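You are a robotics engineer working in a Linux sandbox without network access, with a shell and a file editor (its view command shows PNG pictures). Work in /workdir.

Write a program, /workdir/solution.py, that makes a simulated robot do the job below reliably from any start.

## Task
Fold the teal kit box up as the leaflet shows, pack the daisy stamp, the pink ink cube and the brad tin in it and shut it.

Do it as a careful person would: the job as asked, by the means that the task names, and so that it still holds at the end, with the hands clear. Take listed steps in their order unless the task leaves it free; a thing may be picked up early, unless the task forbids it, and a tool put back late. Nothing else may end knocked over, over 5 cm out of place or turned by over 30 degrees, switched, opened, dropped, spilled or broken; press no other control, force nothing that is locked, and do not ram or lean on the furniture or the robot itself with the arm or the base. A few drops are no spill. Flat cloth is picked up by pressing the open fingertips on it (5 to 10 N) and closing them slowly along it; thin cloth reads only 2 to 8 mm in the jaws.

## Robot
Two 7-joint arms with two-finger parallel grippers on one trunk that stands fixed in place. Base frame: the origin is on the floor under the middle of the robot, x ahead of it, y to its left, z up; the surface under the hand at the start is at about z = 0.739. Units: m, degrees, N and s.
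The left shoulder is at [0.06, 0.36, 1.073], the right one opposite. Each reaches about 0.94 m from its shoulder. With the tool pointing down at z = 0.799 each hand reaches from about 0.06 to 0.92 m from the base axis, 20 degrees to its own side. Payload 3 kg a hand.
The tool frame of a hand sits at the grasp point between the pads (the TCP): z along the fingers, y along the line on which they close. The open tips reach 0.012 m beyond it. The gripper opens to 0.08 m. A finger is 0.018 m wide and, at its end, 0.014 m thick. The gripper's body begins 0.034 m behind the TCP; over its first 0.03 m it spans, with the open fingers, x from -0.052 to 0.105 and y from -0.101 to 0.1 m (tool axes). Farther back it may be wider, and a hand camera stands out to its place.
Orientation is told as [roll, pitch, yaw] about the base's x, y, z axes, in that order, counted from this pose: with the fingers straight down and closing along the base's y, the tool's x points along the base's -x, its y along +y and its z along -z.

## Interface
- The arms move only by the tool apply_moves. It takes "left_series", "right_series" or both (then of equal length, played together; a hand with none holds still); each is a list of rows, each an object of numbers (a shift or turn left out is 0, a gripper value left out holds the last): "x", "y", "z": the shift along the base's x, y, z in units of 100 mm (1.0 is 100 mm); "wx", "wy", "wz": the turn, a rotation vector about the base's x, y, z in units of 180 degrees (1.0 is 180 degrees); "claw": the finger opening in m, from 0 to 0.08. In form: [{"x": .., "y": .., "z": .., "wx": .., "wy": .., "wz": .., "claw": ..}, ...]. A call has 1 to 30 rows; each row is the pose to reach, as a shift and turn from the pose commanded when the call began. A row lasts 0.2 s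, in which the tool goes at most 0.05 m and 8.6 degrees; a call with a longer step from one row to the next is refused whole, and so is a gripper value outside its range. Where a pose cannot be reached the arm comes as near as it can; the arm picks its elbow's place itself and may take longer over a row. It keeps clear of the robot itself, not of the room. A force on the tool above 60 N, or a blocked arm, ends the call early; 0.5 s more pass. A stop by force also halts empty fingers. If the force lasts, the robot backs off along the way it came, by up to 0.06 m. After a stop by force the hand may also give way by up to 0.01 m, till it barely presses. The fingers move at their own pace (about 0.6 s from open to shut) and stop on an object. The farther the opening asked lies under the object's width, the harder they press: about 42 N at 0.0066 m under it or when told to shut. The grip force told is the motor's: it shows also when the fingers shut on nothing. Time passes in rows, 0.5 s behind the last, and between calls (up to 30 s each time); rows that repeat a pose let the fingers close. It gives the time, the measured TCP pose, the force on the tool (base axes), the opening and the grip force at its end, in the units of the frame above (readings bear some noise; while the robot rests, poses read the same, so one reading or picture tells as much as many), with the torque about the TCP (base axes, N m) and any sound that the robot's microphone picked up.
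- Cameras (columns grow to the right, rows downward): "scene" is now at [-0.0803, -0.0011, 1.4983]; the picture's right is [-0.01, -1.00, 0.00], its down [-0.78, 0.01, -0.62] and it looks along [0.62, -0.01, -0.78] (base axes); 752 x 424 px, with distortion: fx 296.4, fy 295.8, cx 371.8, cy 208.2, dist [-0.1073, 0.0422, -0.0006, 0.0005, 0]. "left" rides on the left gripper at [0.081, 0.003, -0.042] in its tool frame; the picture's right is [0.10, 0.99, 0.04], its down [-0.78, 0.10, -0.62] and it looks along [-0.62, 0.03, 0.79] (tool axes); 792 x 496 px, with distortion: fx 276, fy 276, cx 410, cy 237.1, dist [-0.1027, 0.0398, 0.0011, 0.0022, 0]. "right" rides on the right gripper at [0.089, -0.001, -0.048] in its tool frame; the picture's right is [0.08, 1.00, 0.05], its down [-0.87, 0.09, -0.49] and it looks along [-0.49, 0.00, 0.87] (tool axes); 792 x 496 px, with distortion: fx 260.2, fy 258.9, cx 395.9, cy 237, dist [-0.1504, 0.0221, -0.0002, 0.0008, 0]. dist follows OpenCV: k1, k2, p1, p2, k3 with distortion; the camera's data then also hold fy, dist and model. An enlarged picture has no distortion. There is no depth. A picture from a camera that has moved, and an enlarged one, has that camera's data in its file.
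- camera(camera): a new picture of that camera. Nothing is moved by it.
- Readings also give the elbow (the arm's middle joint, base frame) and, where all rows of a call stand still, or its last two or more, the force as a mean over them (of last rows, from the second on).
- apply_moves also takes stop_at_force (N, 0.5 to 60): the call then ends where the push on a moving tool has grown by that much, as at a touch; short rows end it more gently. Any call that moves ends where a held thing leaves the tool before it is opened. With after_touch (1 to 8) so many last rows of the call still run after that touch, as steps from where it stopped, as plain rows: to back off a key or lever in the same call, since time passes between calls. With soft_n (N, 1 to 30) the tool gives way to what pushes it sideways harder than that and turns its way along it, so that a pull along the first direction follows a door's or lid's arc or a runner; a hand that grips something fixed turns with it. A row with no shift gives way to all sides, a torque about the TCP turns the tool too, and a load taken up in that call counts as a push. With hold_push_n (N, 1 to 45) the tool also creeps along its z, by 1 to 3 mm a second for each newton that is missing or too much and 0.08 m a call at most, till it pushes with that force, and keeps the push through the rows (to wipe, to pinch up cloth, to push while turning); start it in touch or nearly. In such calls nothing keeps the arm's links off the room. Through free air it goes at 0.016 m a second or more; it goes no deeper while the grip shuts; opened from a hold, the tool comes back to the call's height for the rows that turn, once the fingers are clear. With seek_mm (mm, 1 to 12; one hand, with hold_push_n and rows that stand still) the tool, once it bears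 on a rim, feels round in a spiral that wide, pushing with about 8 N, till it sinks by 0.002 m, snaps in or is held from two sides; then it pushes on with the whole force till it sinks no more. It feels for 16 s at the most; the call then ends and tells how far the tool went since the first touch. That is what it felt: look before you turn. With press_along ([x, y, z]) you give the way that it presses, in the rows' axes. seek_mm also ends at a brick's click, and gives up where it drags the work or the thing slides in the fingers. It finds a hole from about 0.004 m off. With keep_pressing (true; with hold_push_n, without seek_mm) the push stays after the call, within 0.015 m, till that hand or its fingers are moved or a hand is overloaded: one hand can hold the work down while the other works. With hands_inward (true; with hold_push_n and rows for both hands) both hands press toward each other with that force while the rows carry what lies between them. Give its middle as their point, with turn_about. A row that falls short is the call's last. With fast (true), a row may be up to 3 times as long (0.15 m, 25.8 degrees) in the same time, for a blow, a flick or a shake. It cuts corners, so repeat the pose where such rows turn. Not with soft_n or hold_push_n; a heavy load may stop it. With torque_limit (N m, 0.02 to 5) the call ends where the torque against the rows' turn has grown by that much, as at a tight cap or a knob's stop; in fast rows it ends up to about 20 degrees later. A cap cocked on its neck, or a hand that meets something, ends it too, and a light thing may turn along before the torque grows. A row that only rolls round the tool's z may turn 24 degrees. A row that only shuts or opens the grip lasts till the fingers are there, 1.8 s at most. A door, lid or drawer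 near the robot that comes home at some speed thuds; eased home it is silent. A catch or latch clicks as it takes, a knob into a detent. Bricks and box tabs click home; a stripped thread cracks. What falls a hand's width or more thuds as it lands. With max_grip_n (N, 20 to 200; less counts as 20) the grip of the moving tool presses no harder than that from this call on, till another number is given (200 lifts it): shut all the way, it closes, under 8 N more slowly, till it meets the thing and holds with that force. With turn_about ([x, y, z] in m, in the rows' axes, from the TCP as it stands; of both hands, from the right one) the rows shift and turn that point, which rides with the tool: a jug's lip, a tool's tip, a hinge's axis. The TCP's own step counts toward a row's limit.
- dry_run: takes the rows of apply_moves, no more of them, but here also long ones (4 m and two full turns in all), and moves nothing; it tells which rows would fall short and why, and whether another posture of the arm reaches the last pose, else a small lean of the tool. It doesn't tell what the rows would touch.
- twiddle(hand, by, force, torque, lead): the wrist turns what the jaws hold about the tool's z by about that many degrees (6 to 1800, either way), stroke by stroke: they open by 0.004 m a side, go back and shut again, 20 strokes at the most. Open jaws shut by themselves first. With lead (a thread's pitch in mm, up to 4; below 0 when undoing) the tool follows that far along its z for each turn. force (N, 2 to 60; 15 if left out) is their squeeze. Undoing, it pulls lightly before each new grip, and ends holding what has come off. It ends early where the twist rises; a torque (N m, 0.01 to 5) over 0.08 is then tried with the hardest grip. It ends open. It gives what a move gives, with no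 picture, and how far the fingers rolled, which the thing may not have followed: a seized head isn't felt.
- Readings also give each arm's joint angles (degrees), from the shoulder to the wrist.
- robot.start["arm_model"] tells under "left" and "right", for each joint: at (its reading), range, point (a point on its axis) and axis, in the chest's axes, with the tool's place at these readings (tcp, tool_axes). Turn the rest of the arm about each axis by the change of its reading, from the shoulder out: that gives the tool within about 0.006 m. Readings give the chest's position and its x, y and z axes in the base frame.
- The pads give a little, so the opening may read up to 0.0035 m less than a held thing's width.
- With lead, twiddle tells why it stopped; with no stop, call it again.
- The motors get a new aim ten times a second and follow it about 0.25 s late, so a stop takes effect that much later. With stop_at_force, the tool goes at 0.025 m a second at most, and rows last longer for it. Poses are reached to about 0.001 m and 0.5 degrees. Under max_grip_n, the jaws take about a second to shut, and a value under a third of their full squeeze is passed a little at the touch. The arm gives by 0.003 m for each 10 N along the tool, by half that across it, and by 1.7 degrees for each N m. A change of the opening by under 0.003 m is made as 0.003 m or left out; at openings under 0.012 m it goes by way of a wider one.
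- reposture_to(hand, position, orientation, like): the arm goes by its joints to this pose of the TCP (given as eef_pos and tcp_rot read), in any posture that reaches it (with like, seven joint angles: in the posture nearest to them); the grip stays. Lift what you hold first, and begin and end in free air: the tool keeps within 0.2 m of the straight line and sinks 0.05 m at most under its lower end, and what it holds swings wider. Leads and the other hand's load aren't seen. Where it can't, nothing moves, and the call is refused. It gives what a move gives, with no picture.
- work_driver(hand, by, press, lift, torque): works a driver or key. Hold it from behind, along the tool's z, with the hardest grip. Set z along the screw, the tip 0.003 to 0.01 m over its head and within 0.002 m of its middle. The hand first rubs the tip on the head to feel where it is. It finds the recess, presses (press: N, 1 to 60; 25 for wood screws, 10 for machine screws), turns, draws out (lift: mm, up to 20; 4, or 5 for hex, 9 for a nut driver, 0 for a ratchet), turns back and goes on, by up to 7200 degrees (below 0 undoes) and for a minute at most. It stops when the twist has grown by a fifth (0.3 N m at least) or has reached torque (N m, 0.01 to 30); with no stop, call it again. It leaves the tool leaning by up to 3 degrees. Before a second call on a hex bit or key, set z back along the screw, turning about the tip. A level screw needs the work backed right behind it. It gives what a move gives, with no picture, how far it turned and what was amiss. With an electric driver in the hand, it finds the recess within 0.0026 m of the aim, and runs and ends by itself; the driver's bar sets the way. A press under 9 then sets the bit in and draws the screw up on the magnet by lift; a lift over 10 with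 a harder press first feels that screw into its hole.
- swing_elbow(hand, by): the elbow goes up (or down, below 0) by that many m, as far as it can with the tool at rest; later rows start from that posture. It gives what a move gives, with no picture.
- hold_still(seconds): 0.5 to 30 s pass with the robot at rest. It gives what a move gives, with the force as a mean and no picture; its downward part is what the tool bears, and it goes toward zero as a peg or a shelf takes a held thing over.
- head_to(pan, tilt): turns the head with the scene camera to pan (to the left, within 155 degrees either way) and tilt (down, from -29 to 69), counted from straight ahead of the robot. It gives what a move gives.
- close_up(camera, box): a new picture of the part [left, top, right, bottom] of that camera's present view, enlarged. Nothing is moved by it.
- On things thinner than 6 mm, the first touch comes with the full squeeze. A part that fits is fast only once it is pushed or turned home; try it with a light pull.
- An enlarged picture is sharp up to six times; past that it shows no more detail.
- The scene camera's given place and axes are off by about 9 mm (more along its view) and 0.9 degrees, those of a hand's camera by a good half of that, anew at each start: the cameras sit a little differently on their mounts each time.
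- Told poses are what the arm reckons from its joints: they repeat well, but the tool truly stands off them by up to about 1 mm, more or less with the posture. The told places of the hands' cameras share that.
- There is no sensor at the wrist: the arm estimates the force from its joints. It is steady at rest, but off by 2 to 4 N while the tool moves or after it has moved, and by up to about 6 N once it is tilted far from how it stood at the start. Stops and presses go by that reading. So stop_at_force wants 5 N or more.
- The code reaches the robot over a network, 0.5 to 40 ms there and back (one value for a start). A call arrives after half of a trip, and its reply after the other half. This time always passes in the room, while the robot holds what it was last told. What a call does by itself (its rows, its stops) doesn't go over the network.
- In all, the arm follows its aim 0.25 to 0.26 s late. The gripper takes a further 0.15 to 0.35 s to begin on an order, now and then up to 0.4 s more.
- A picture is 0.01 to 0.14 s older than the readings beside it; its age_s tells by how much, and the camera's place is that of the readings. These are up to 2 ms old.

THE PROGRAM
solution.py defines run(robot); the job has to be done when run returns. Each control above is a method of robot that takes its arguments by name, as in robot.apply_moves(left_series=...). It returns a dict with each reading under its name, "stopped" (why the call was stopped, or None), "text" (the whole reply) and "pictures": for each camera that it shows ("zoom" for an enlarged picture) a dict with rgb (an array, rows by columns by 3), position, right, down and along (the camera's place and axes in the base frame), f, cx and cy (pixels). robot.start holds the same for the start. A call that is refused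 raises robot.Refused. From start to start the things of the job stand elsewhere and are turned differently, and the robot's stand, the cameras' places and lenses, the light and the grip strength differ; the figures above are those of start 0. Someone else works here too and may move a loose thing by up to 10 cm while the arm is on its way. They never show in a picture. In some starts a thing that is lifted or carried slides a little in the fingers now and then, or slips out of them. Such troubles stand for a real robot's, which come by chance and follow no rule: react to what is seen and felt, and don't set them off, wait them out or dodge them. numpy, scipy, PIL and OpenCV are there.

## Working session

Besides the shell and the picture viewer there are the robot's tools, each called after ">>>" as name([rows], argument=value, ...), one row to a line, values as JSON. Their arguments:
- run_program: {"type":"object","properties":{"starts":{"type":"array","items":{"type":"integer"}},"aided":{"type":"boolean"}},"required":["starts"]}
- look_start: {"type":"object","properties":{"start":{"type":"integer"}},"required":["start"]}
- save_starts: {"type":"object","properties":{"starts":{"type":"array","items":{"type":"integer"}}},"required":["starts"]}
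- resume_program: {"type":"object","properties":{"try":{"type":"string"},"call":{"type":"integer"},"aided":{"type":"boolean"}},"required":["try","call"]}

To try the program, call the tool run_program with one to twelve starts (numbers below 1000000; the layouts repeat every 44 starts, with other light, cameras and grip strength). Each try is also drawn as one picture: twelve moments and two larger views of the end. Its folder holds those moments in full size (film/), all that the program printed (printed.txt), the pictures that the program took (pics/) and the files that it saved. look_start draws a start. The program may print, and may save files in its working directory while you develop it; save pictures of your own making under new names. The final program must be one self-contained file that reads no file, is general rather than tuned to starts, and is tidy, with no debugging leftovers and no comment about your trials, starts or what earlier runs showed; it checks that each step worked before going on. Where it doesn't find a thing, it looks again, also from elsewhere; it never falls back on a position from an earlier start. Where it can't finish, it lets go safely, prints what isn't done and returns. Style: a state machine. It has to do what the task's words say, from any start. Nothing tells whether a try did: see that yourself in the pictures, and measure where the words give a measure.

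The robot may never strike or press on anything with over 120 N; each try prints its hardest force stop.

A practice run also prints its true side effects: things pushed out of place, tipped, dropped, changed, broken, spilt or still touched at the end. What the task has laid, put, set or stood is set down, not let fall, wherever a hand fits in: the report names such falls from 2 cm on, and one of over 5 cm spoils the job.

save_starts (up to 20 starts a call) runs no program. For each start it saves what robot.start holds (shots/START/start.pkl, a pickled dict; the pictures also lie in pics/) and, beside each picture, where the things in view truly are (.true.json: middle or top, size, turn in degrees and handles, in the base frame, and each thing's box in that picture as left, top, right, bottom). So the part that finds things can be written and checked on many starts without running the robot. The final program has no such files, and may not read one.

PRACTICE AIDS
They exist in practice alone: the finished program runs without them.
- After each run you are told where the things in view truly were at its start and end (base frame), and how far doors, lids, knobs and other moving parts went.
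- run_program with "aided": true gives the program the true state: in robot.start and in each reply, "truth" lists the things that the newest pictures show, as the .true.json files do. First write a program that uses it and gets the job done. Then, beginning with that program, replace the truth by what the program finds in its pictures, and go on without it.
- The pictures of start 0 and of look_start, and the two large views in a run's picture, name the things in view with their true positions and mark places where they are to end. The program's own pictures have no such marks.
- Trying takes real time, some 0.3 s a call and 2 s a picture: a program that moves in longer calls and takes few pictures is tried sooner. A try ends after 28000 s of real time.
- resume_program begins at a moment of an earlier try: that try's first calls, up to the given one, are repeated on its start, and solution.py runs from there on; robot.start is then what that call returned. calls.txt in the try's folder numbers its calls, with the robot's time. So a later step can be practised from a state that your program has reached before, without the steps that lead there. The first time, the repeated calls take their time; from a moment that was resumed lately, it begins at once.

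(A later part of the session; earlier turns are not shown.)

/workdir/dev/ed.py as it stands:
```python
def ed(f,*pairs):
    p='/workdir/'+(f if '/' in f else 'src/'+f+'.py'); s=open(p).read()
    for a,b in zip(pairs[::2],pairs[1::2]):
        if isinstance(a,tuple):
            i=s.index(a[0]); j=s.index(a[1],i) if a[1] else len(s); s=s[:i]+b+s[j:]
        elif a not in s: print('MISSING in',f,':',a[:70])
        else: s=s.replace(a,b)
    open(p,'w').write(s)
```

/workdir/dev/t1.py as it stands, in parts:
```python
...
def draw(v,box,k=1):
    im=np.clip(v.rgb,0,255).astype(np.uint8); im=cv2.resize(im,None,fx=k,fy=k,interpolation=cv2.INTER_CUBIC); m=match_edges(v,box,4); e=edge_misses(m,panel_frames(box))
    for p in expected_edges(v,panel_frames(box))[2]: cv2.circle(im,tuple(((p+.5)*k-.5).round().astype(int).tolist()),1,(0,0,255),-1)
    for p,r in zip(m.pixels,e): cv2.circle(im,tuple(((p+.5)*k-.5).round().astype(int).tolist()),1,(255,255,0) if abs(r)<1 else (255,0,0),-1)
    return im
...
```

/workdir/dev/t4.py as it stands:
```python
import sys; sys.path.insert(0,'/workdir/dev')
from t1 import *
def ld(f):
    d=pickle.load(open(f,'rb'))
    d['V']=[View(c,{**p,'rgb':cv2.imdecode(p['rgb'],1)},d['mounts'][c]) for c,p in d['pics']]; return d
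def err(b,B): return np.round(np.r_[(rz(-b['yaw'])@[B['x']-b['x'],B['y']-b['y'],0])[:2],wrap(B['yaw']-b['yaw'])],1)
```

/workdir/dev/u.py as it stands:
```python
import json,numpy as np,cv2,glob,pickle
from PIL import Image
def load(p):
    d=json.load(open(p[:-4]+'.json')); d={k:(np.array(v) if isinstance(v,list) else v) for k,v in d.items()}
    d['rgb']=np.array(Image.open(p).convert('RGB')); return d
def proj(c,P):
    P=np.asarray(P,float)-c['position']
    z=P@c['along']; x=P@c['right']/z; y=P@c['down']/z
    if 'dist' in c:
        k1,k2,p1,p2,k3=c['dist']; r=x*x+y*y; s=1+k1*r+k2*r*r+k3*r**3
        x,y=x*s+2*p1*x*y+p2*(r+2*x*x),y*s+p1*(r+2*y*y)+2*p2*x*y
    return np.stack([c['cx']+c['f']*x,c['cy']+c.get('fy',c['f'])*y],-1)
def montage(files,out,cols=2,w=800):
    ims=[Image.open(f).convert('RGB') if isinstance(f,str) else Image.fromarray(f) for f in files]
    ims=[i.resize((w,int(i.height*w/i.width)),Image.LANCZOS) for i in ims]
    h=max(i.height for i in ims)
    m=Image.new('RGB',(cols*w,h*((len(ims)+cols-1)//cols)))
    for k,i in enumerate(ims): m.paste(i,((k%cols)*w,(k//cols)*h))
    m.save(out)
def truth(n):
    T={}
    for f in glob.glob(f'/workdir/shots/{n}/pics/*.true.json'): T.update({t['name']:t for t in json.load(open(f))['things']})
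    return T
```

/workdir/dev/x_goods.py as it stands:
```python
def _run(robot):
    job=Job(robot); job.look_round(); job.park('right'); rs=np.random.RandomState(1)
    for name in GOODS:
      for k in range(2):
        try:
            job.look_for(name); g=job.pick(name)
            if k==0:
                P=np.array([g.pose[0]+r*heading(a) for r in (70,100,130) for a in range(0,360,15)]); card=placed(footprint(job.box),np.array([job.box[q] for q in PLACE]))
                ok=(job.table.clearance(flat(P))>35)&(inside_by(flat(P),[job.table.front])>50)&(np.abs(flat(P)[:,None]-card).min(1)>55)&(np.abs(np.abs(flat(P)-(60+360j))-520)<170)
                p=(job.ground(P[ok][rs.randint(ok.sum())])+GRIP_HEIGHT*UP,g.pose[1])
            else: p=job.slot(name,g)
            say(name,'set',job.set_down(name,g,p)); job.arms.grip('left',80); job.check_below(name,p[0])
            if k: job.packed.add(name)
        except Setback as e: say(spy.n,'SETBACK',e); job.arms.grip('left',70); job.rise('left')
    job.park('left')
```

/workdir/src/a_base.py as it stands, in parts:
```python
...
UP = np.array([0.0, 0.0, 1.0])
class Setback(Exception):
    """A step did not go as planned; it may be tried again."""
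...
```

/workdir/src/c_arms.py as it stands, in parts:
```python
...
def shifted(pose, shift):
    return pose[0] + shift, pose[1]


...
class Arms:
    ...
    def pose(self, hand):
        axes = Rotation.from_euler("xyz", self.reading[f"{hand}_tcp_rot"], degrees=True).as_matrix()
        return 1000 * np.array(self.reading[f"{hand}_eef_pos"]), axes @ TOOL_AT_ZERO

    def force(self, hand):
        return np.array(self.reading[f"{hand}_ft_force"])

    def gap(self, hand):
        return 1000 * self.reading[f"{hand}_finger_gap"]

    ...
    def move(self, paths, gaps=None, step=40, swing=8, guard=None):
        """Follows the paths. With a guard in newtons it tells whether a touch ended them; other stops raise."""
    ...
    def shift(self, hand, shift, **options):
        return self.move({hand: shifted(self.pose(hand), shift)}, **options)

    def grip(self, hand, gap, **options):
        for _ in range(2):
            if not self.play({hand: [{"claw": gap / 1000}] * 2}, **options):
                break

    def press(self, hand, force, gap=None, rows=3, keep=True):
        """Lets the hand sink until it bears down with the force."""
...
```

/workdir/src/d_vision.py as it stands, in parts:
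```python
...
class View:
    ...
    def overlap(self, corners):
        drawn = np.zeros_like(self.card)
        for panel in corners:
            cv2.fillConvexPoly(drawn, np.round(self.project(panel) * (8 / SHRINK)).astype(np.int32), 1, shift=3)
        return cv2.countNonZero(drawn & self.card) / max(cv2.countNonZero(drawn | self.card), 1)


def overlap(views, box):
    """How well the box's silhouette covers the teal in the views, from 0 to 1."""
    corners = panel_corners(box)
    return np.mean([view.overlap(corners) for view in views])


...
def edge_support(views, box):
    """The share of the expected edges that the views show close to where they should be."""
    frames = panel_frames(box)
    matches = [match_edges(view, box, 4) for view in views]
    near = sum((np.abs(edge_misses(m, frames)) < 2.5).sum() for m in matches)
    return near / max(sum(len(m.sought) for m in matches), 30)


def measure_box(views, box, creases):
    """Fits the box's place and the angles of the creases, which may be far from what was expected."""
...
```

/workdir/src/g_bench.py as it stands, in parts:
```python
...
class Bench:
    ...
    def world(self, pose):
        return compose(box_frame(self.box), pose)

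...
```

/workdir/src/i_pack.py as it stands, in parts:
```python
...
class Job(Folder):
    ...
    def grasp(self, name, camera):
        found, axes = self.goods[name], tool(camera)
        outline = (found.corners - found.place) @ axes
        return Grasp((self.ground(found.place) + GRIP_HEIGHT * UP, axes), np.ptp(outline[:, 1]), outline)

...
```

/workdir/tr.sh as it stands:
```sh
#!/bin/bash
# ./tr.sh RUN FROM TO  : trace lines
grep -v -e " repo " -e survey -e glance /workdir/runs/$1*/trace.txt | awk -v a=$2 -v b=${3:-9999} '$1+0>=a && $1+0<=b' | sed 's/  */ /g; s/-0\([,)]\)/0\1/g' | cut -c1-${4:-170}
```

>>> run_program(starts=[6,55,36,98,108,119,89], aided=true)

```text
start 6: the program ran to its end; ended at 18 s after 7 calls; force stops 0; side effects: none; picture: runs/046_start6/film.png
truly, at the start (base frame, m): teal kit box middle [0.476, -0.118, 0.74], turned -67.0 degrees; daisy stamp middle [0.369, 0.198, 0.755], turned 92.0 degrees; teal kit box inside top [0.478, -0.117, 0.742], turned -67.0 degrees; pink ink cube middle [0.429, 0.177, 0.755], turned 120.0 degrees; brad tin middle [0.474, 0.085, 0.754], turned -92.0 degrees; teal kit box right side middle [0.52, -0.22, 0.74], turned to 0.0 degrees (shut 90.0, open 0.0); teal kit box right back ear middle [0.608, -0.183, 0.74], turned to 0.0 degrees (shut 90.0, open 0.0); teal kit box back wall middle [0.565, -0.081, 0.74], turned to -0.0 degrees (shut 90.0, open 0.0); teal kit box right front ear middle [0.43, -0.258, 0.74], turned to -0.0 degrees (shut 90.0, open 0.0); teal kit box right lid wing middle [0.691, -0.136, 0.74], turned to 0.0 degrees (shut 90.0, open 0.0); teal kit box front wall middle [0.387, -0.156, 0.74], turned to -0.0 degrees (shut 90.0, open 0.0); teal kit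 box lid middle [0.648, -0.045, 0.74], turned to -0.0 degrees (shut 90.0, open 0.0); teal kit box wall top middle [0.362, -0.167, 0.74], turned to -0.0 degrees (shut 90.0, open 0.0); teal kit box left side middle [0.433, -0.016, 0.74], turned to 0.0 degrees (shut 90.0, open 0.0); kit goods board middle [0.434, 0.147, 0.742], turned 41.0 degrees; teal kit box left back ear middle [0.521, 0.021, 0.74], turned to 0.0 degrees (shut 90.0, open 0.0)
truly, at the end (base frame, m): teal kit box middle [0.476, -0.118, 0.74], turned -67.0 degrees; daisy stamp middle [0.369, 0.198, 0.755], turned 92.0 degrees; teal kit box inside top [0.478, -0.117, 0.742], turned -67.0 degrees; pink ink cube middle [0.429, 0.177, 0.755], turned 120.0 degrees; brad tin middle [0.474, 0.085, 0.754], turned -92.0 degrees; teal kit box front wall middle [0.387, -0.156, 0.74], turned to -0.0 degrees (shut 90.0, open 0.0); teal kit box right side middle [0.52, -0.22, 0.74], turned to 0.0 degrees (shut 90.0, open 0.0); teal kit box wall top middle [0.362, -0.167, 0.74], turned to -0.0 degrees (shut 90.0, open 0.0); teal kit box back wall middle [0.565, -0.081, 0.74], turned to -0.0 degrees (shut 90.0, open 0.0); teal kit box left side middle [0.433, -0.016, 0.74], turned to 0.0 degrees (shut 90.0, open 0.0); teal kit box right front ear middle [0.43, -0.258, 0.74], turned to -0.0 degrees (shut 90.0, open 0.0); teal kit box inner wall middle [0.337, -0.177, 0.74], turned to -0.0 degrees (shut 90.0, open 0.0); teal kit box left front ear middle [0.343, -0.054, 0.74], turned to -0.0 degrees (shut 90.0, open 0.0); teal kit box right back ear middle [0.608, -0.183, 0.74], turned to 0.0 degrees (shut 90.0, open 0.0); teal kit box left back ear middle [0.521, 0.021, 0.74], turned to 0.0 degrees (shut 90.0,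 open 0.0); teal kit box lid middle [0.648, -0.045, 0.74], turned to -0.0 degrees (shut 90.0, open 0.0)
truly, parts that move: teal kit box right side turns from 90 (shut) to 0 (open) degrees: 0 at the start, 0 to 0 on the way, 0 at the end; teal kit box right back ear turns from 90 (shut) to 0 (open) degrees: 0 at the start, 0 to 0 on the way, 0 at the end; teal kit box back wall turns from 90 (shut) to 0 (open) degrees: -0 at the start, -0 to -0 on the way, -0 at the end; teal kit box right front ear turns from 90 (shut) to 0 (open) degrees: -0 at the start, -0 to -0 on the way, -0 at the end; teal kit box right lid wing turns from 90 (shut) to 0 (open) degrees: 0 at the start, 0 to 0 on the way, 0 at the end; teal kit box front wall turns from 90 (shut) to 0 (open) degrees: -0 at the start, -0 to -0 on the way, -0 at the end; teal kit box lid turns from 90 (shut) to 0 (open) degrees: -0 at the start, -0 to -0 on the way, -0 at the end; teal kit box wall top turns from 90 (shut) to 0 (open) degrees: -0 at the start, -0 to -0 on the way, -0 at the end

start 55: the program ran to its end; ended at 18 s after 7 calls; force stops 0; side effects: none; picture: runs/046_start55/film.png
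truly, at the start (base frame, m): teal kit box middle [0.539, -0.148, 0.732], turned -153.0 degrees; daisy stamp middle [0.722, 0.026, 0.747], turned 147.0 degrees; teal kit box inside top [0.539, -0.15, 0.734], turned -153.0 degrees; pink ink cube middle [0.695, 0.091, 0.747], turned 26.0 degrees; brad tin middle [0.696, 0.157, 0.746], turned -173.0 degrees; teal kit box right lid wing middle [0.535, -0.364, 0.732], turned to 0.0 degrees (shut 90.0, open 0.0); teal kit box right back ear middle [0.483, -0.284, 0.732], turned to 0.0 degrees (shut 90.0, open 0.0); teal kit box back wall middle [0.582, -0.234, 0.732], turned to -0.0 degrees (shut 90.0, open 0.0); teal kit box lid middle [0.623, -0.315, 0.732], turned to 0.0 degrees (shut 90.0, open 0.0); teal kit box right side middle [0.439, -0.199, 0.732], turned to -0.0 degrees (shut 90.0, open 0.0); teal kit box lid flap middle [0.662, -0.393, 0.732], turned to 0.0 degrees (shut 90.0, open 0.0); teal kit box left lid wing middle [0.714, -0.273, 0.732], turned to 0.0 degrees (shut 90.0, open 0.0); teal kit box left back ear middle [0.681, -0.184, 0.732], turned to 0.0 degrees (shut 90.0, open 0.0); teal kit box inner wall middle [0.47, -0.013, 0.732], turned to -0.0 degrees (shut 90.0, open 0.0); teal kit box left side middle [0.638, -0.098, 0.732], turned to -0.0 degrees (shut 90.0, open 0.0); teal kit box right front ear middle [0.395, -0.112, 0.732], turned to -0.0 degrees (shut 90.0, open 0.0)
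truly, at the end (base frame, m): teal kit box middle [0.539, -0.148, 0.732], turned -153.0 degrees; daisy stamp middle [0.722, 0.026, 0.747], turned 147.0 degrees; teal kit box inside top [0.539, -0.15, 0.734], turned -153.0 degrees; pink ink cube middle [0.695, 0.091, 0.747], turned 26.0 degrees; brad tin middle [0.696, 0.157, 0.746], turned -173.0 degrees; teal kit box front wall middle [0.495, -0.062, 0.732], turned to -0.0 degrees (shut 90.0, open 0.0); teal kit box back wall middle [0.582, -0.234, 0.732], turned to -0.0 degrees (shut 90.0, open 0.0); teal kit box left side middle [0.638, -0.098, 0.732], turned to -0.0 degrees (shut 90.0, open 0.0); teal kit box right side middle [0.439, -0.199, 0.732], turned to -0.0 degrees (shut 90.0, open 0.0); teal kit box wall top middle [0.482, -0.038, 0.732], turned to -0.0 degrees (shut 90.0, open 0.0); teal kit box left front ear middle [0.594, -0.011, 0.732], turned to -0.0 degrees (shut 90.0, open 0.0); teal kit box inner wall middle [0.47, -0.013, 0.732], turned to -0.0 degrees (shut 90.0, open 0.0); teal kit box right front ear middle [0.395, -0.112, 0.732], turned to -0.0 degrees (shut 90.0, open 0.0); teal kit box left back ear middle [0.681, -0.184, 0.732], turned to 0.0 degrees (shut 90.0, open 0.0); teal kit box right back ear middle [0.483, -0.284, 0.732], turned to 0.0 degrees (shut 90.0, open 0.0); teal kit box lid middle [0.623, -0.315, 0.732], turned to 0.0 degrees (shut 90.0, open 0.0)
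truly, parts that move: teal kit box right lid wing turns from 90 (shut) to 0 (open) degrees: 0 at the start, 0 to 0 on the way, 0 at the end; teal kit box right back ear turns from 90 (shut) to 0 (open) degrees: 0 at the start, 0 to 0 on the way, 0 at the end; teal kit box back wall turns from 90 (shut) to 0 (open) degrees: -0 at the start, -0 to -0 on the way, -0 at the end; teal kit box lid turns from 90 (shut) to 0 (open) degrees: 0 at the start, 0 to 0 on the way, 0 at the end; teal kit box right side turns from 90 (shut) to 0 (open) degrees: -0 at the start, -0 to -0 on the way, -0 at the end; teal kit box lid flap turns from 90 (shut) to 0 (open) degrees: 0 at the start, 0 to 0 on the way, 0 at the end; teal kit box left lid wing turns from 90 (shut) to 0 (open) degrees: 0 at the start, 0 to 0 on the way, 0 at the end; teal kit box left back ear turns from 90 (shut) to 0 (open) degrees: 0 at the start, 0 to 0 on the way, 0 at the end

start 36: the program ran to its end; ended at 256 s after 133 calls; force stops 0; side effects: none; picture: runs/046_start36/film.png
truly, at the start (base frame, m): teal kit box middle [0.596, -0.191, 0.741], turned -175.0 degrees; daisy stamp middle [0.639, 0.058, 0.755], turned -83.0 degrees; teal kit box inside top [0.596, -0.193, 0.743], turned -175.0 degrees; pink ink cube middle [0.674, 0.14, 0.755], turned -16.0 degrees; brad tin middle [0.73, 0.176, 0.755], turned -36.0 degrees; teal kit box back wall middle [0.605, -0.287, 0.741], turned to -0.0 degrees (shut 90.0, open 0.0); teal kit box left back ear middle [0.716, -0.276, 0.741], turned to 0.0 degrees (shut 90.0, open 0.0); teal kit box left side middle [0.707, -0.181, 0.741], turned to -0.0 degrees (shut 90.0, open 0.0); teal kit box lid middle [0.614, -0.378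, 0.741], turned to 0.0 degrees (shut 90.0, open 0.0); teal kit box left lid wing middle [0.714, -0.371, 0.741], turned to 0.0 degrees (shut 90.0, open 0.0); teal kit box right back ear middle [0.495, -0.297, 0.741], turned to 0.0 degrees (shut 90.0, open 0.0); teal kit box right side middle [0.486, -0.202, 0.741], turned to 0.0 degrees (shut 90.0, open 0.0); teal kit box right lid wing middle [0.514, -0.39, 0.741], turned to 0.0 degrees (shut 90.0, open 0.0); teal kit box front wall middle [0.587, -0.095, 0.741], turned to -0.0 degrees (shut 90.0, open 0.0); teal kit box left front ear middle [0.698, -0.084, 0.741], turned to -0.0 degrees (shut 90.0, open 0.0); teal kit box lid flap middle [0.622, -0.464, 0.741], turned to 0.0 degrees (shut 90.0, open 0.0)
truly, at the end (base frame, m): teal kit box middle [0.598, -0.191, 0.741], turned -175.0 degrees; daisy stamp middle [0.565, 0.214, 0.75], turned -86.0 degrees; teal kit box inside top [0.598, -0.193, 0.743], turned -175.0 degrees; pink ink cube middle [0.595, -0.193, 0.752], turned -85.0 degrees; brad tin middle [0.547, -0.198, 0.752], turned 17.0 degrees; teal kit box right lid wing middle [0.516, -0.39, 0.741], turned to 0.0 degrees (shut 90.0, open 0.0); teal kit box lid flap middle [0.623, -0.464, 0.741], turned to -0.0 degrees (shut 90.0, open 0.0); teal kit box lid middle [0.615, -0.378, 0.741], turned to 0.0 degrees (shut 90.0, open 0.0); teal kit box right back ear middle [0.496, -0.297, 0.741], turned to 0.0 degrees (shut 90.0, open 0.0); teal kit box back wall middle [0.607, -0.287, 0.741], turned to 0.0 degrees (shut 90.0, open 0.0); teal kit box right side middle [0.487, -0.202, 0.741], turned to 0.0 degrees (shut 90.0, open 0.0); teal kit box left lid wing middle [0.716, -0.371, 0.741], turned to 0.0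 degrees (shut 90.0, open 0.0); teal kit box left back ear middle [0.717, -0.276, 0.741], turned to 0.0 degrees (shut 90.0, open 0.0); teal kit box right front ear middle [0.478, -0.105, 0.741], turned to 0.0 degrees (shut 90.0, open 0.0); teal kit box left side middle [0.708, -0.181, 0.741], turned to 0.0 degrees (shut 90.0, open 0.0)
truly, parts that move: teal kit box back wall turns from 90 (shut) to 0 (open) degrees: -0 at the start, -0 to -0 on the way, 0 at the end; teal kit box left back ear turns from 90 (shut) to 0 (open) degrees: 0 at the start, 0 to 0 on the way, 0 at the end; teal kit box left side turns from 90 (shut) to 0 (open) degrees: -0 at the start, -0 to -0 on the way, 0 at the end; teal kit box lid turns from 90 (shut) to 0 (open) degrees: 0 at the start, 0 to 0 on the way, 0 at the end; teal kit box left lid wing turns from 90 (shut) to 0 (open) degrees: 0 at the start, 0 to 0 on the way, 0 at the end; teal kit box right back ear turns from 90 (shut) to 0 (open) degrees: 0 at the start, 0 to 0 on the way, 0 at the end; teal kit box right side turns from 90 (shut) to 0 (open) degrees: 0 at the start, 0 to 0 on the way, 0 at the end; teal kit box right lid wing turns from 90 (shut) to 0 (open) degrees: 0 at the start, 0 to 0 on the way, 0 at the end

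start 98: the program ran to its end; ended at 18 s after 7 calls; force stops 0; side effects: none; picture: runs/046_start98/film.png
truly, at the start (base frame, m): teal kit box middle [0.599, -0.232, 0.741], turned -157.0 degrees; daisy stamp middle [0.556, 0.094, 0.755], turned 85.0 degrees; teal kit box inside top [0.6, -0.233, 0.743], turned -157.0 degrees; pink ink cube middle [0.606, 0.124, 0.755], turned -67.0 degrees; brad tin middle [0.658, 0.226, 0.754], turned 117.0 degrees; teal kit box right front ear middle [0.459, -0.185, 0.741], turned to -0.0 degrees (shut 90.0, open 0.0); teal kit box right side middle [0.496, -0.275, 0.741], turned to 0.0 degrees (shut 90.0, open 0.0); teal kit box front wall middle [0.562, -0.143, 0.741], turned to -0.0 degrees (shut 90.0, open 0.0); kit goods board middle [0.601, 0.146, 0.742], turned 134.0 degrees; teal kit box wall top middle [0.551, -0.117, 0.741], turned to -0.0 degrees (shut 90.0, open 0.0); teal kit box inner wall middle [0.54, -0.092, 0.741], turned to -0.0 degrees (shut 90.0, open 0.0); teal kit box right back ear middle [0.533, -0.363, 0.741], turned to 0.0 degrees (shut 90.0, open 0.0); teal kit box back wall middle [0.636, -0.321, 0.741], turned to -0.0 degrees (shut 90.0, open 0.0); teal kit box left front ear middle [0.664, -0.099, 0.741], turned to -0.0 degrees (shut 90.0, open 0.0); teal kit box left side middle [0.702, -0.189, 0.741], turned to -0.0 degrees (shut 90.0, open 0.0); teal kit box right lid wing middle [0.58, -0.446, 0.741], turned to 0.0 degrees (shut 90.0, open 0.0)
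truly, at the end (base frame, m): teal kit box middle [0.599, -0.232, 0.741], turned -157.0 degrees; daisy stamp middle [0.556, 0.094, 0.755], turned 85.0 degrees; teal kit box inside top [0.6, -0.233, 0.743], turned -157.0 degrees; pink ink cube middle [0.606, 0.124, 0.755], turned -67.0 degrees; brad tin middle [0.658, 0.226, 0.754], turned 117.0 degrees; teal kit box back wall middle [0.636, -0.321, 0.741], turned to -0.0 degrees (shut 90.0, open 0.0); teal kit box left side middle [0.702, -0.189, 0.741], turned to -0.0 degrees (shut 90.0, open 0.0); teal kit box front wall middle [0.562, -0.143, 0.741], turned to -0.0 degrees (shut 90.0, open 0.0); teal kit box right side middle [0.496, -0.275, 0.741], turned to 0.0 degrees (shut 90.0, open 0.0); teal kit box wall top middle [0.551, -0.117, 0.741], turned to -0.0 degrees (shut 90.0, open 0.0); teal kit box left back ear middle [0.738, -0.277, 0.741], turned to 0.0 degrees (shut 90.0, open 0.0); teal kit box left front ear middle [0.664, -0.099, 0.741], turned to -0.0 degrees (shut 90.0, open 0.0); teal kit box right back ear middle [0.533, -0.363, 0.741], turned to 0.0 degrees (shut 90.0, open 0.0); teal kit box inner wall middle [0.54, -0.092, 0.741], turned to -0.0 degrees (shut 90.0, open 0.0); teal kit box right front ear middle [0.459, -0.185, 0.741], turned to -0.0 degrees (shut 90.0, open 0.0); teal kit box lid middle [0.671, -0.405, 0.741], turned to 0.0 degrees (shut 90.0, open 0.0)
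truly, parts that move: teal kit box right front ear turns from 90 (shut) to 0 (open) degrees: -0 at the start, -0 to -0 on the way, -0 at the end; teal kit box right side turns from 90 (shut) to 0 (open) degrees: 0 at the start, 0 to 0 on the way, 0 at the end; teal kit box front wall turns from 90 (shut) to 0 (open) degrees: -0 at the start, -0 to -0 on the way, -0 at the end; teal kit box wall top turns from 90 (shut) to 0 (open) degrees: -0 at the start, -0 to -0 on the way, -0 at the end; teal kit box inner wall turns from 90 (shut) to 0 (open) degrees: -0 at the start, -0 to -0 on the way, -0 at the end; teal kit box right back ear turns from 90 (shut) to 0 (open) degrees: 0 at the start, 0 to 0 on the way, 0 at the end; teal kit box back wall turns from 90 (shut) to 0 (open) degrees: -0 at the start, -0 to -0 on the way, -0 at the end; teal kit box left front ear turns from 90 (shut) to 0 (open) degrees: -0 at the start, -0 to -0 on the way, -0 at the end

start 108: the program ran to its end; ended at 260 s after 142 calls; force stops 0; side effects: none; picture: runs/046_start108/film.png
truly, at the start (base frame, m): teal kit box middle [0.524, -0.199, 0.737], turned 171.0 degrees; daisy stamp middle [0.562, 0.087, 0.752], turned 94.0 degrees; teal kit box inside top [0.523, -0.201, 0.739], turned 171.0 degrees; pink ink cube middle [0.573, 0.164, 0.752], turned 164.0 degrees; brad tin middle [0.576, 0.22, 0.751], turned -72.0 degrees; kit goods board middle [0.572, 0.151, 0.739], turned -174.0 degrees; teal kit box left side middle [0.633, -0.217, 0.737], turned to -0.0 degrees (shut 90.0, open 0.0); teal kit box left back ear middle [0.618, -0.312, 0.737], turned to 0.0 degrees (shut 90.0, open 0.0); teal kit box back wall middle [0.508, -0.294, 0.737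], turned to -0.0 degrees (shut 90.0, open 0.0); teal kit box front wall middle [0.539, -0.104, 0.737], turned to -0.0 degrees (shut 90.0, open 0.0); teal kit box left front ear middle [0.649, -0.121, 0.737], turned to -0.0 degrees (shut 90.0, open 0.0); teal kit box left lid wing middle [0.592, -0.403, 0.737], turned to 0.0 degrees (shut 90.0, open 0.0); teal kit box lid middle [0.494, -0.384, 0.737], turned to 0.0 degrees (shut 90.0, open 0.0); teal kit box right side middle [0.414, -0.182, 0.737], turned to 0.0 degrees (shut 90.0, open 0.0); teal kit box wall top middle [0.543, -0.077, 0.737], turned to -0.0 degrees (shut 90.0, open 0.0); teal kit box right back ear middle [0.399, -0.276, 0.737], turned to 0.0 degrees (shut 90.0, open 0.0)
truly, at the end (base frame, m): teal kit box middle [0.524, -0.199, 0.737], turned 171.0 degrees; daisy stamp middle [0.574, -0.21, 0.749], turned 81.0 degrees; teal kit box inside top [0.524, -0.201, 0.739], turned 171.0 degrees; pink ink cube middle [0.524, -0.201, 0.749], turned 171.0 degrees; brad tin middle [0.472, -0.193, 0.748], turned -81.0 degrees; teal kit box lid flap middle [0.48, -0.47, 0.737], turned to 0.0 degrees (shut 90.0, open 0.0); teal kit box lid middle [0.494, -0.384, 0.737], turned to -0.0 degrees (shut 90.0, open 0.0); teal kit box right lid wing middle [0.394, -0.371, 0.738], turned to 0.0 degrees (shut 90.0, open 0.0); teal kit box left lid wing middle [0.593, -0.403, 0.738], turned to 0.0 degrees (shut 90.0, open 0.0); teal kit box back wall middle [0.509, -0.294, 0.737], turned to 0.0 degrees (shut 90.0, open 0.0); teal kit box right back ear middle [0.399, -0.276, 0.738], turned to 0.0 degrees (shut 90.0, open 0.0); teal kit box left back ear middle [0.618, -0.312, 0.738], turned to 0.0 degrees (shut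 90.0, open 0.0); teal kit box right side middle [0.414, -0.182, 0.738], turned to 0.0 degrees (shut 90.0, open 0.0); teal kit box left side middle [0.634, -0.217, 0.738], turned to 0.0 degrees (shut 90.0, open 0.0); kit goods board middle [0.572, 0.151, 0.739], turned -174.0 degrees; teal kit box front wall middle [0.539, -0.104, 0.738], turned to 0.0 degrees (shut 90.0, open 0.0)
truly, parts that move: teal kit box left side turns from 90 (shut) to 0 (open) degrees: -0 at the start, -0 to -0 on the way, 0 at the end; teal kit box left back ear turns from 90 (shut) to 0 (open) degrees: 0 at the start, 0 to 0 on the way, 0 at the end; teal kit box back wall turns from 90 (shut) to 0 (open) degrees: -0 at the start, -0 to -0 on the way, 0 at the end; teal kit box front wall turns from 90 (shut) to 0 (open) degrees: -0 at the start, -0 to -0 on the way, 0 at the end; teal kit box left front ear turns from 90 (shut) to 0 (open) degrees: -0 at the start, -0 to -0 on the way, 0 at the end; teal kit box left lid wing turns from 90 (shut) to 0 (open) degrees: 0 at the start, 0 to 0 on the way, 0 at the end; teal kit box lid turns from 90 (shut) to 0 (open) degrees: 0 at the start, 0 to 0 on the way, -0 at the end; teal kit box right side turns from 90 (shut) to 0 (open) degrees: 0 at the start, 0 to 0 on the way, 0 at the end

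start 119: the program ran to its end; ended at 18 s after 7 calls; force stops 0; side effects: kit box is still touched; picture: runs/046_start119/film.png
truly, at the start (base frame, m): teal kit box middle [0.473, -0.14, 0.732], turned -119.0 degrees; daisy stamp middle [0.684, 0.152, 0.747], turned -97.0 degrees; teal kit box inside top [0.474, -0.141, 0.734], turned -119.0 degrees; pink ink cube middle [0.628, 0.179, 0.747], turned 117.0 degrees; brad tin middle [0.559, 0.239, 0.746], turned -74.0 degrees; kit goods board middle [0.642, 0.189, 0.734], turned -122.0 degrees; teal kit box right back ear middle [0.503, -0.283, 0.732], turned to 0.0 degrees (shut 90.0, open 0.0); teal kit box right lid wing middle [0.591, -0.32, 0.732], turned to 0.0 degrees (shut 90.0, open 0.0); teal kit box back wall middle [0.557, -0.186, 0.732], turned to -0.0 degrees (shut 90.0, open 0.0); teal kit box lid middle [0.637, -0.23, 0.732], turned to 0.0 degrees (shut 90.0, open 0.0); teal kit box left front ear middle [0.44, 0.004, 0.732], turned to -0.0 degrees (shut 90.0, open 0.0); teal kit box right side middle [0.419, -0.238, 0.732], turned to 0.0 degrees (shut 90.0, open 0.0); teal kit box lid flap middle [0.713, -0.271, 0.732], turned to 0.0 degrees (shut 90.0, open 0.0); teal kit box left side middle [0.526, -0.043, 0.732], turned to -0.0 degrees (shut 90.0, open 0.0); teal kit box left lid wing middle [0.688, -0.143, 0.732], turned to 0.0 degrees (shut 90.0, open 0.0); teal kit box left back ear middle [0.61, -0.089, 0.732], turned to 0.0 degrees (shut 90.0, open 0.0)
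truly, at the end (base frame, m): teal kit box middle [0.473, -0.14, 0.732], turned -119.0 degrees; daisy stamp middle [0.684, 0.152, 0.747], turned -97.0 degrees; teal kit box inside top [0.474, -0.141, 0.734], turned -119.0 degrees; pink ink cube middle [0.628, 0.179, 0.747], turned 117.0 degrees; brad tin middle [0.559, 0.239, 0.746], turned -74.0 degrees; teal kit box back wall middle [0.557, -0.186, 0.732], turned to -0.0 degrees (shut 90.0, open 0.0); teal kit box right side middle [0.419, -0.238, 0.732], turned to 0.0 degrees (shut 90.0, open 0.0); teal kit box front wall middle [0.388, -0.094, 0.732], turned to 0.0 degrees (shut 90.0, open 0.0); teal kit box left side middle [0.526, -0.042, 0.732], turned to 0.0 degrees (shut 90.0, open 0.0); teal kit box right back ear middle [0.503, -0.283, 0.732], turned to 0.0 degrees (shut 90.0, open 0.0); teal kit box wall top middle [0.364, -0.081, 0.732], turned to -0.0 degrees (shut 90.0, open 0.0); teal kit box left back ear middle [0.61, -0.089, 0.732], turned to 0.0 degrees (shut 90.0, open 0.0); teal kit box right front ear middle [0.334, -0.191, 0.732], turned to 0.0 degrees (shut 90.0, open 0.0); teal kit box left front ear middle [0.44, 0.004, 0.732], turned to 0.0 degrees (shut 90.0, open 0.0); teal kit box inner wall middle [0.339, -0.067, 0.732], turned to -0.0 degrees (shut 90.0, open 0.0); teal kit box lid middle [0.637, -0.23, 0.732], turned to 0.0 degrees (shut 90.0, open 0.0)
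truly, parts that move: teal kit box right back ear turns from 90 (shut) to 0 (open) degrees: 0 at the start, 0 to 0 on the way, 0 at the end; teal kit box right lid wing turns from 90 (shut) to 0 (open) degrees: 0 at the start, 0 to 0 on the way, 0 at the end; teal kit box back wall turns from 90 (shut) to 0 (open) degrees: -0 at the start, -0 to -0 on the way, -0 at the end; teal kit box lid turns from 90 (shut) to 0 (open) degrees: 0 at the start, 0 to 0 on the way, 0 at the end; teal kit box left front ear turns from 90 (shut) to 0 (open) degrees: -0 at the start, -0 to -0 on the way, 0 at the end; teal kit box right side turns from 90 (shut) to 0 (open) degrees: 0 at the start, 0 to 0 on the way, 0 at the end; teal kit box lid flap turns from 90 (shut) to 0 (open) degrees: 0 at the start, 0 to 0 on the way, 0 at the end; teal kit box left side turns from 90 (shut) to 0 (open) degrees: -0 at the start, -0 to -0 on the way, 0 at the end

start 89: the program ran to its end; ended at 18 s after 7 calls; force stops 0; side effects: none; picture: runs/046_start89/film.png
truly, at the start (base frame, m): teal kit box middle [0.563, -0.174, 0.743], turned -166.0 degrees; daisy stamp middle [0.57, 0.102, 0.758], turned 1.0 degrees; teal kit box inside top [0.563, -0.176, 0.745], turned -166.0 degrees; pink ink cube middle [0.657, 0.096, 0.758], turned -163.0 degrees; brad tin middle [0.735, 0.064, 0.757], turned 142.0 degrees; kit goods board middle [0.653, 0.083, 0.745], turned 72.0 degrees; teal kit box back wall middle [0.587, -0.267, 0.743], turned to -0.0 degrees (shut 90.0, open 0.0); teal kit box left back ear middle [0.694, -0.239, 0.743], turned to 0.0 degrees (shut 90.0, open 0.0); teal kit box lid middle [0.61, -0.356, 0.743], turned to 0.0 degrees (shut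 90.0, open 0.0); teal kit box left lid wing middle [0.708, -0.334, 0.743], turned to 0.0 degrees (shut 90.0, open 0.0); teal kit box left side middle [0.671, -0.147, 0.743], turned to -0.0 degrees (shut 90.0, open 0.0); teal kit box inner wall middle [0.525, -0.027, 0.743], turned to -0.0 degrees (shut 90.0, open 0.0); teal kit box right back ear middle [0.479, -0.295, 0.743], turned to 0.0 degrees (shut 90.0, open 0.0); teal kit box right lid wing middle [0.513, -0.384, 0.743], turned to 0.0 degrees (shut 90.0, open 0.0); teal kit box lid flap middle [0.631, -0.439, 0.743], turned to 0.0 degrees (shut 90.0, open 0.0); teal kit box wall top middle [0.532, -0.054, 0.743], turned to -0.0 degrees (shut 90.0, open 0.0)
truly, at the end (base frame, m): teal kit box middle [0.563, -0.174, 0.743], turned -166.0 degrees; daisy stamp middle [0.57, 0.102, 0.758], turned 1.0 degrees; teal kit box inside top [0.563, -0.176, 0.745], turned -166.0 degrees; pink ink cube middle [0.657, 0.096, 0.758], turned -163.0 degrees; brad tin middle [0.735, 0.064, 0.757], turned 142.0 degrees; teal kit box back wall middle [0.587, -0.267, 0.743], turned to -0.0 degrees (shut 90.0, open 0.0); teal kit box front wall middle [0.539, -0.081, 0.743], turned to -0.0 degrees (shut 90.0, open 0.0); teal kit box right side middle [0.455, -0.202, 0.743], turned to 0.0 degrees (shut 90.0, open 0.0); teal kit box left side middle [0.671, -0.147, 0.743], turned to -0.0 degrees (shut 90.0, open 0.0); teal kit box wall top middle [0.532, -0.054, 0.743], turned to -0.0 degrees (shut 90.0, open 0.0); teal kit box right back ear middle [0.479, -0.295, 0.743], turned to 0.0 degrees (shut 90.0, open 0.0); teal kit box left back ear middle [0.694, -0.239, 0.743], turned to 0.0 degrees (shut 90.0, open 0.0); teal kit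 box right front ear middle [0.431, -0.107, 0.743], turned to -0.0 degrees (shut 90.0, open 0.0); teal kit box left front ear middle [0.646, -0.052, 0.743], turned to -0.0 degrees (shut 90.0, open 0.0); teal kit box inner wall middle [0.525, -0.027, 0.743], turned to -0.0 degrees (shut 90.0, open 0.0); teal kit box lid middle [0.61, -0.356, 0.743], turned to 0.0 degrees (shut 90.0, open 0.0)
truly, parts that move: teal kit box back wall turns from 90 (shut) to 0 (open) degrees: -0 at the start, -0 to -0 on the way, -0 at the end; teal kit box left back ear turns from 90 (shut) to 0 (open) degrees: 0 at the start, 0 to 0 on the way, 0 at the end; teal kit box lid turns from 90 (shut) to 0 (open) degrees: 0 at the start, 0 to 0 on the way, 0 at the end; teal kit box left lid wing turns from 90 (shut) to 0 (open) degrees: 0 at the start, 0 to 0 on the way, 0 at the end; teal kit box left side turns from 90 (shut) to 0 (open) degrees: -0 at the start, -0 to -0 on the way, -0 at the end; teal kit box inner wall turns from 90 (shut) to 0 (open) degrees: -0 at the start, -0 to -0 on the way, -0 at the end; teal kit box right back ear turns from 90 (shut) to 0 (open) degrees: 0 at the start, 0 to 0 on the way, 0 at the end; teal kit box right lid wing turns from 90 (shut) to 0 (open) degrees: 0 at the start, 0 to 0 on the way, 0 at the end
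```

```bash
cd /workdir; for s in 6 55 119; do grep -h Setback runs/046_start$s/log.txt | tail -1; tail -2 runs/046_start$s/trace.txt; done; for s in 36 108; do cat runs/046_start$s/log.txt | cut -c1-100; sed -n 5,6p runs/046_start$s/trace.txt; grep find runs/046_start$s/trace.txt | sed 's/ find//; s/daisy //; s/pink ink //; s/brad //' | tr '\n' ';'; done
```

```text
<run_path>.Setback: the right hand felt nothing under it
6 look_r:928  R(-0.0,-1.0,39.7)F(1,-0,2)g0 |    
7 look_r:928 P R(0.1,-0.7,21.1)F(1,1,1)g0 |    
<run_path>.Setback: the right hand felt nothing under it
6 look_r:928  R(-0.0,-0.2,39.7)F(0,-1,1)g0 |    
7 look_r:928 P R(0.3,0.3,12.3)F(-0,0,1)g0 |    
<run_path>.Setback: the right hand felt nothing under it
6 look_r:928  R(0.4,-0.3,39.5)F(1,-2,0)g0 |    
7 look_r:928 P R(0.0,0.2,6.9)F(1,-2,-0)g0 |    
daisy stamp set True
59   daisy stamp (566,213,750) -85.0 t0 rel (20,63,-32)
60 SETBACK the fingers met something on their way to the daisy stamp
pink ink cube set False
75   pink ink cube (532,163,749) -23.0 t0 rel (-16,-12,-31)
pink ink cube set True
brad tin set True
brad tin set True
#133 END 256s RS=0 LS=0 RFE=0 LFE=0 RBE=0 LBE=0 FW=0 WT=-0 IW=-0 BW=0 LID=0 RW=0 LW=0 FL=-0
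6 look_r:928  R(0.2,-0.3,40.3)F(-0,1,0)g0 |    
7 look_r:928 P R(-0.9,-0.6,15.6)F(-1,-2,7)g0 |  box(4,5,-2)  
#36 stamp 230 0.67 (-0.7,0.2) -1;#36 cube 230 0.58 (-0.7,1.2) 1;#36 tin 230 0.80 (-0.7,0.2) 0;#40 stamp 14 0.43 (-0.7,0.2) -1;#50 stamp 14 0.55 (-0.7,1.1) 0;#54 stamp 230 0.49 (2.3,0.2) 0;#54 cube 230 0.55 (-0.7,0.2) 1;#54 tin 230 0.80 (-0.7,0.2) 0;#58 stamp 14 0.61 (-0.7,0.2) 0;#65 stamp 230 0.33 (2.3,-0.8) 2;#65 cube 230 0.55 (-0.7,-0.8) 1;#65 tin 230 0.80 (-0.7,0.2) 0;#69 cube 14 0.62 (-0.7,0.2) 1;#77 cube 14 0.34 (2.7,7.8) -1;#81 stamp 230 0.35 (2.3,-0.8) 2;#81 cube 230 0.54 (3.3,0.2) 2;#81 tin 230 0.80 (-0.7,0.2) 0;#85 cube 14 0.52 (0.3,2.2) 2;#95 cube 14 0.59 (0.1,-0.2) 1;#99 stamp 230 0.34 (2.3,-0.8) 2;#99 tin 230 0.79 (-0.7,0.2) 0;#103 tin 14 0.43 (2.3,-0.8) 0;#113 tin 14 0.40 (-0.7,-0.8) 0;#117 stamp 230 0.35 (2.3,-1.8) -1;#117 tin 230 0.70 (2.3,0.2) 0;#121 tin 14 0.43 (-0.7,3.2) 0;#131 tin 14 0.52 (0.4,-0.2) 0;daisy stamp set True
daisy stamp set True
pink ink cube set True
pink ink cube set True
brad tin set True
brad tin set True
#142 END 260s RS=0 LS=0 RFE=0 LFE=0 RBE=0 LBE=0 FW=0 WT=0 IW=-0 BW=0 LID=-0 RW=0 LW=0 FL=0
6 look_r:928  R(0.2,-0.2,39.8)F(-0,-1,-2)g0 |    
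7 look_r:928 P R(0.1,0.1,12.2)F(2,2,7)g0 |    
#36 stamp 230 0.81 (1.0,-1.8) -1;#36 cube 230 0.69 (1.0,-1.8) 1;#36 tin 230 0.81 (1.0,-1.8) 0;#40 stamp 14 0.64 (1.0,0.2) -1;#50 stamp 14 0.56 (1.3,0.9) -1;#54 stamp 230 0.65 (3.0,-1.8) -1;#54 cube 230 0.70 (-0.0,-1.8) 1;#54 tin 230 0.79 (1.0,-1.8) 0;#58 stamp 14 0.60 (2.0,1.2) -1;#68 stamp 14 0.64 (1.3,1.0) 0;#72 cube 230 0.70 (-0.0,-1.8) 1;#72 tin 230 0.79 (1.0,-1.8) 0;#76 cube 14 0.57 (-0.0,-1.8) 1;#86 cube 14 0.58 (0.6,-1.8) 0;#90 cube 230 0.66 (-2.0,-2.8) 0;#90 tin 230 0.81 (1.0,-1.8) 0;#94 cube 14 0.60 (1.0,0.2) 0;#104 cube 14 0.58 (0.9,0.3) 0;#108 tin 230 0.79 (1.0,-1.8) 0;#112 tin 14 0.52 (2.0,-0.8) 0;#122 tin 14 0.50 (-0.0,-0.8) 0;#126 tin 230 0.65 (-4.0,-3.8) 0;#130 tin 14 0.52 (2.0,-1.8) 0;#140 tin 14 0.52 (0.6,1.6) 0;
```

```bash
cd /workdir && ./tr.sh 046_start36 41 48 150; ./tr.sh 046_start36 59 60 190; ./tr.sh 046_start36 73 74 190; grep -h "set_do.*stopped" runs/046_start{36,108}/trace.txt | sed 's/  */ /g' | cut -c1-130 | head -4;  grep -h "set_do.*stopped" runs/046_start{36,108}/trace.txt | awk '{print $3}' | sed 's/.*F/F/' | tr '\n' ' '; python3 - <<'F'
import pickle,numpy as np,glob
d=pickle.load(open('/workdir/runs/046_start36/gd_036.pkl','rb')); print(d['T']['kit goods board'])
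F
```

```text
41 pick:1311 L(-64.7,-244.4,48.3)F(1,0,1)g64 | 
42 pick:1312 L(-65.2,-244.6,26.1)F(2,-2,2)g64 | 
43 pick:1314 L(-65.2,-244.5,26.0)F(2,-2,3)g49 | 
44 daisy stamp (547,150,810) -83.0 t0 rel (1,0,-10)
44 set_do:1321 L(17.7,-344.9,80.4)F(1,-1,2)g49 | 
45 daisy stamp (547,150,750) -84.0 t0 rel (0,0,-10)
45 set_do:1324 L(17.2,-344.5,20.1)F(2,-2,2)g49 | stopped in row 27 (left hand): the force on the tool changed by as much as was asked; the commanded 
46 set_do:1329 L(17.2,-344.5,20.1)F(2,-2,1)g61 | 
47 set_do:1330 L(18.0,-344.7,89.9)F(1,-2,2)g61 | 
48 L(18.2,-344.5,91.0)F(1,-3,2)g80 | 
59 pick:1311 L(18.3,-344.6,42.5)F(2,-3,2)g62 | 
60 pick:1312 L(17.4,-344.8,32.8)F(2,-4,2)g62 | stopped in row 6 (left hand): the force on the tool changed by as much as was asked; the commanded p 
73 pink ink cube (548,174,809) -16.0 t0 rel (0,-1,-11)
73 set_do:1321 L(13.8,-369.5,80.0)F(1,-2,3)g34 | 
74 pink ink cube (548,174,769) -16.0 t0 rel (0,-1,-11)
74 set_do:1324 L(13.7,-369.2,40.4)F(1,-1,2)g34 | stopped in row 19 (left hand): the force on the tool changed by as much as was asked; the commanded 
45 set_do:1324 L(17.2,-344.5,20.1)F(2,-2,2)g49 | stopped in row 27 (left hand): the force on the tool changed by as much as was as
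74 set_do:1324 L(13.7,-369.2,40.4)F(1,-1,2)g34 | stopped in row 19 (left hand): the force on the tool changed by as much as was as
90 set_do:1324 L(-0.6,2.1,24.0)F(2,-4,1)g34 | box(-1,0,-1) stopped in row 25 (left hand): the force on the tool changed by as much
108 set_do:1324 L(-40.9,-363.3,30.0)F(-1,-0,4)g43 | stopped in row 24 (left hand): the force on the tool changed by as much as was
F(2,-2,2)g49 F(1,-1,2)g34 F(2,-4,1)g34 F(-1,-0,4)g43 F(1,-3,2)g43 F(1,0,1)g49 F(0,0,1)g49 F(2,2,-0)g35 F(1,1,-1)g35 F(2,1,0)g42 F(-0,1,-0)g42 {'name': 'kit goods board', 'centre': [0.672, 0.129, 0.742], 'size': [0.095, 0.222, 0.006], 'yaw': 143.0, 'tilt': 0, 'foot_top_z': [0.74, 0.745]}
```

```bash
cd /workdir && export OMP_NUM_THREADS=1 && cd dev && python3 - <<'F'
from ed import ed
ed('c_arms',('    def shift(','    def grip('),'''    def lower(self, hand, pose):
        """Sinks slowly to the pose, or until it is stopped twice at one height. Returns how far it stays above."""
        for _ in range(6):
            before = self.pose(hand)[0][2]
            if not self.move({hand: pose}, step=2.5, guard=11) or self.pose(hand)[0][2] > before - 2:
                break
        return self.pose(hand)[0][2] - pose[0][2]

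''')
ed('g_bench',('        self.arms.press(hand, 8,','    def hold'),'''        for _ in range(8):
            self.arms.press(hand, 8, rows=3 + int(leeway / 2), keep=False)
            if self.arms.force(hand)[2] > 5.5:
                return self.arms.pose(hand)[0][2] - self.world(pose)[0][2]
        raise Setback(f"the {hand} hand felt nothing under it")

''')
ed('i_pack','if self.arms.move({"left": grasp.pose}, step=3, guard=8):','if self.arms.lower("left", grasp.pose) > 4:',
('        if self.arms.gap("left") > 15:','            return False'),'''        above = self.arms.gap("left") > 15 and self.arms.lower("left", shifted(pose, -3 * UP))
        if self.arms.gap("left") < 15:
            raise Setback(f"the {name} slipped out of the fingers")
        if above > 13:
''')
F
cat t1.py | head -30; ls ../runs/044_start0/sv_4*; python3 - <<'F'
from t4 import *
for f in sorted(glob.glob('../runs/044_start0/sv_4*'))[:1]:
    d=ld(f); V=d['V']; B=d['true']; b=measure_box(V,d['box'],('lid',))
    print(err(d['box'],B),err(b,B),b['lid'],[(round(overlap([v],x),2),round(edge_support([v],x),2)) for x in (b,B) for v in V])
    montage([draw(v,b) for v in V],'m.png',3,520)
F
```

```text
import sys,time; sys.path.insert(0,'/workdir/dev')
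from u import *
for f in 'a_base b_card c_arms d_vision'.split(): exec(open(f'/workdir/src/{f}.py').read())
def draw(v,box,k=1):
    im=np.clip(v.rgb,0,255).astype(np.uint8); im=cv2.resize(im,None,fx=k,fy=k,interpolation=cv2.INTER_CUBIC); m=match_edges(v,box,4); e=edge_misses(m,panel_frames(box))
    for p in expected_edges(v,panel_frames(box))[2]: cv2.circle(im,tuple(((p+.5)*k-.5).round().astype(int).tolist()),1,(0,0,255),-1)
    for p,r in zip(m.pixels,e): cv2.circle(im,tuple(((p+.5)*k-.5).round().astype(int).tolist()),1,(255,255,0) if abs(r)<1 else (255,0,0),-1)
    return im
if __name__=='__main__':
  for n in map(int,sys.argv[1:]):
    T=truth(n); b=T['teal kit box']; t=time.time()
    mounts={c:np.zeros(6) for c in ('scene','left','right')}
    V=[View(c,load(f'shots/{n}/pics/000_{c}.png'),mounts[c]) for c in mounts]
    box=search_box(V[0],flat_blank(0,0,740,0)); o=overlap(V[:1],box); t1=time.time()-t
    err=lambda:np.round([box['x']-1000*b['centre'][0],box['y']-1000*b['centre'][1],box['z']+1.5-1000*b['centre'][2],wrap(box['yaw']-b['yaw'])],1)
    e0=err(); box=fit_silhouette(V,box,PLACE+('z',)); box=fit_edges(V,box,PLACE+('z',),mounts,(20,12,6,3))
    print(n,round(o,2),e0,err(),round(overlap(V,box),2),round(edge_support(V,box),2),round(t1,1),round(time.time()-t,1))
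  montage([draw(v,box) for v in V],'/tmp/v.png',2,792)
../runs/044_start0/sv_419.pkl
../runs/044_start0/sv_428.pkl
../runs/044_start0/sv_437.pkl
[ 0.4 -2.2  0. ] [ 1.7 -3.   0.2] 89.9831949807242 [(np.float64(0.96), np.float64(0.79)), (np.float64(0.72), np.float64(0.91)), (np.float64(0.65), np.float64(0.52)), (np.float64(0.97), np.float64(0.68)), (np.float64(0.71), np.float64(0.92)), (np.float64(0.66), np.float64(0.99))]
```

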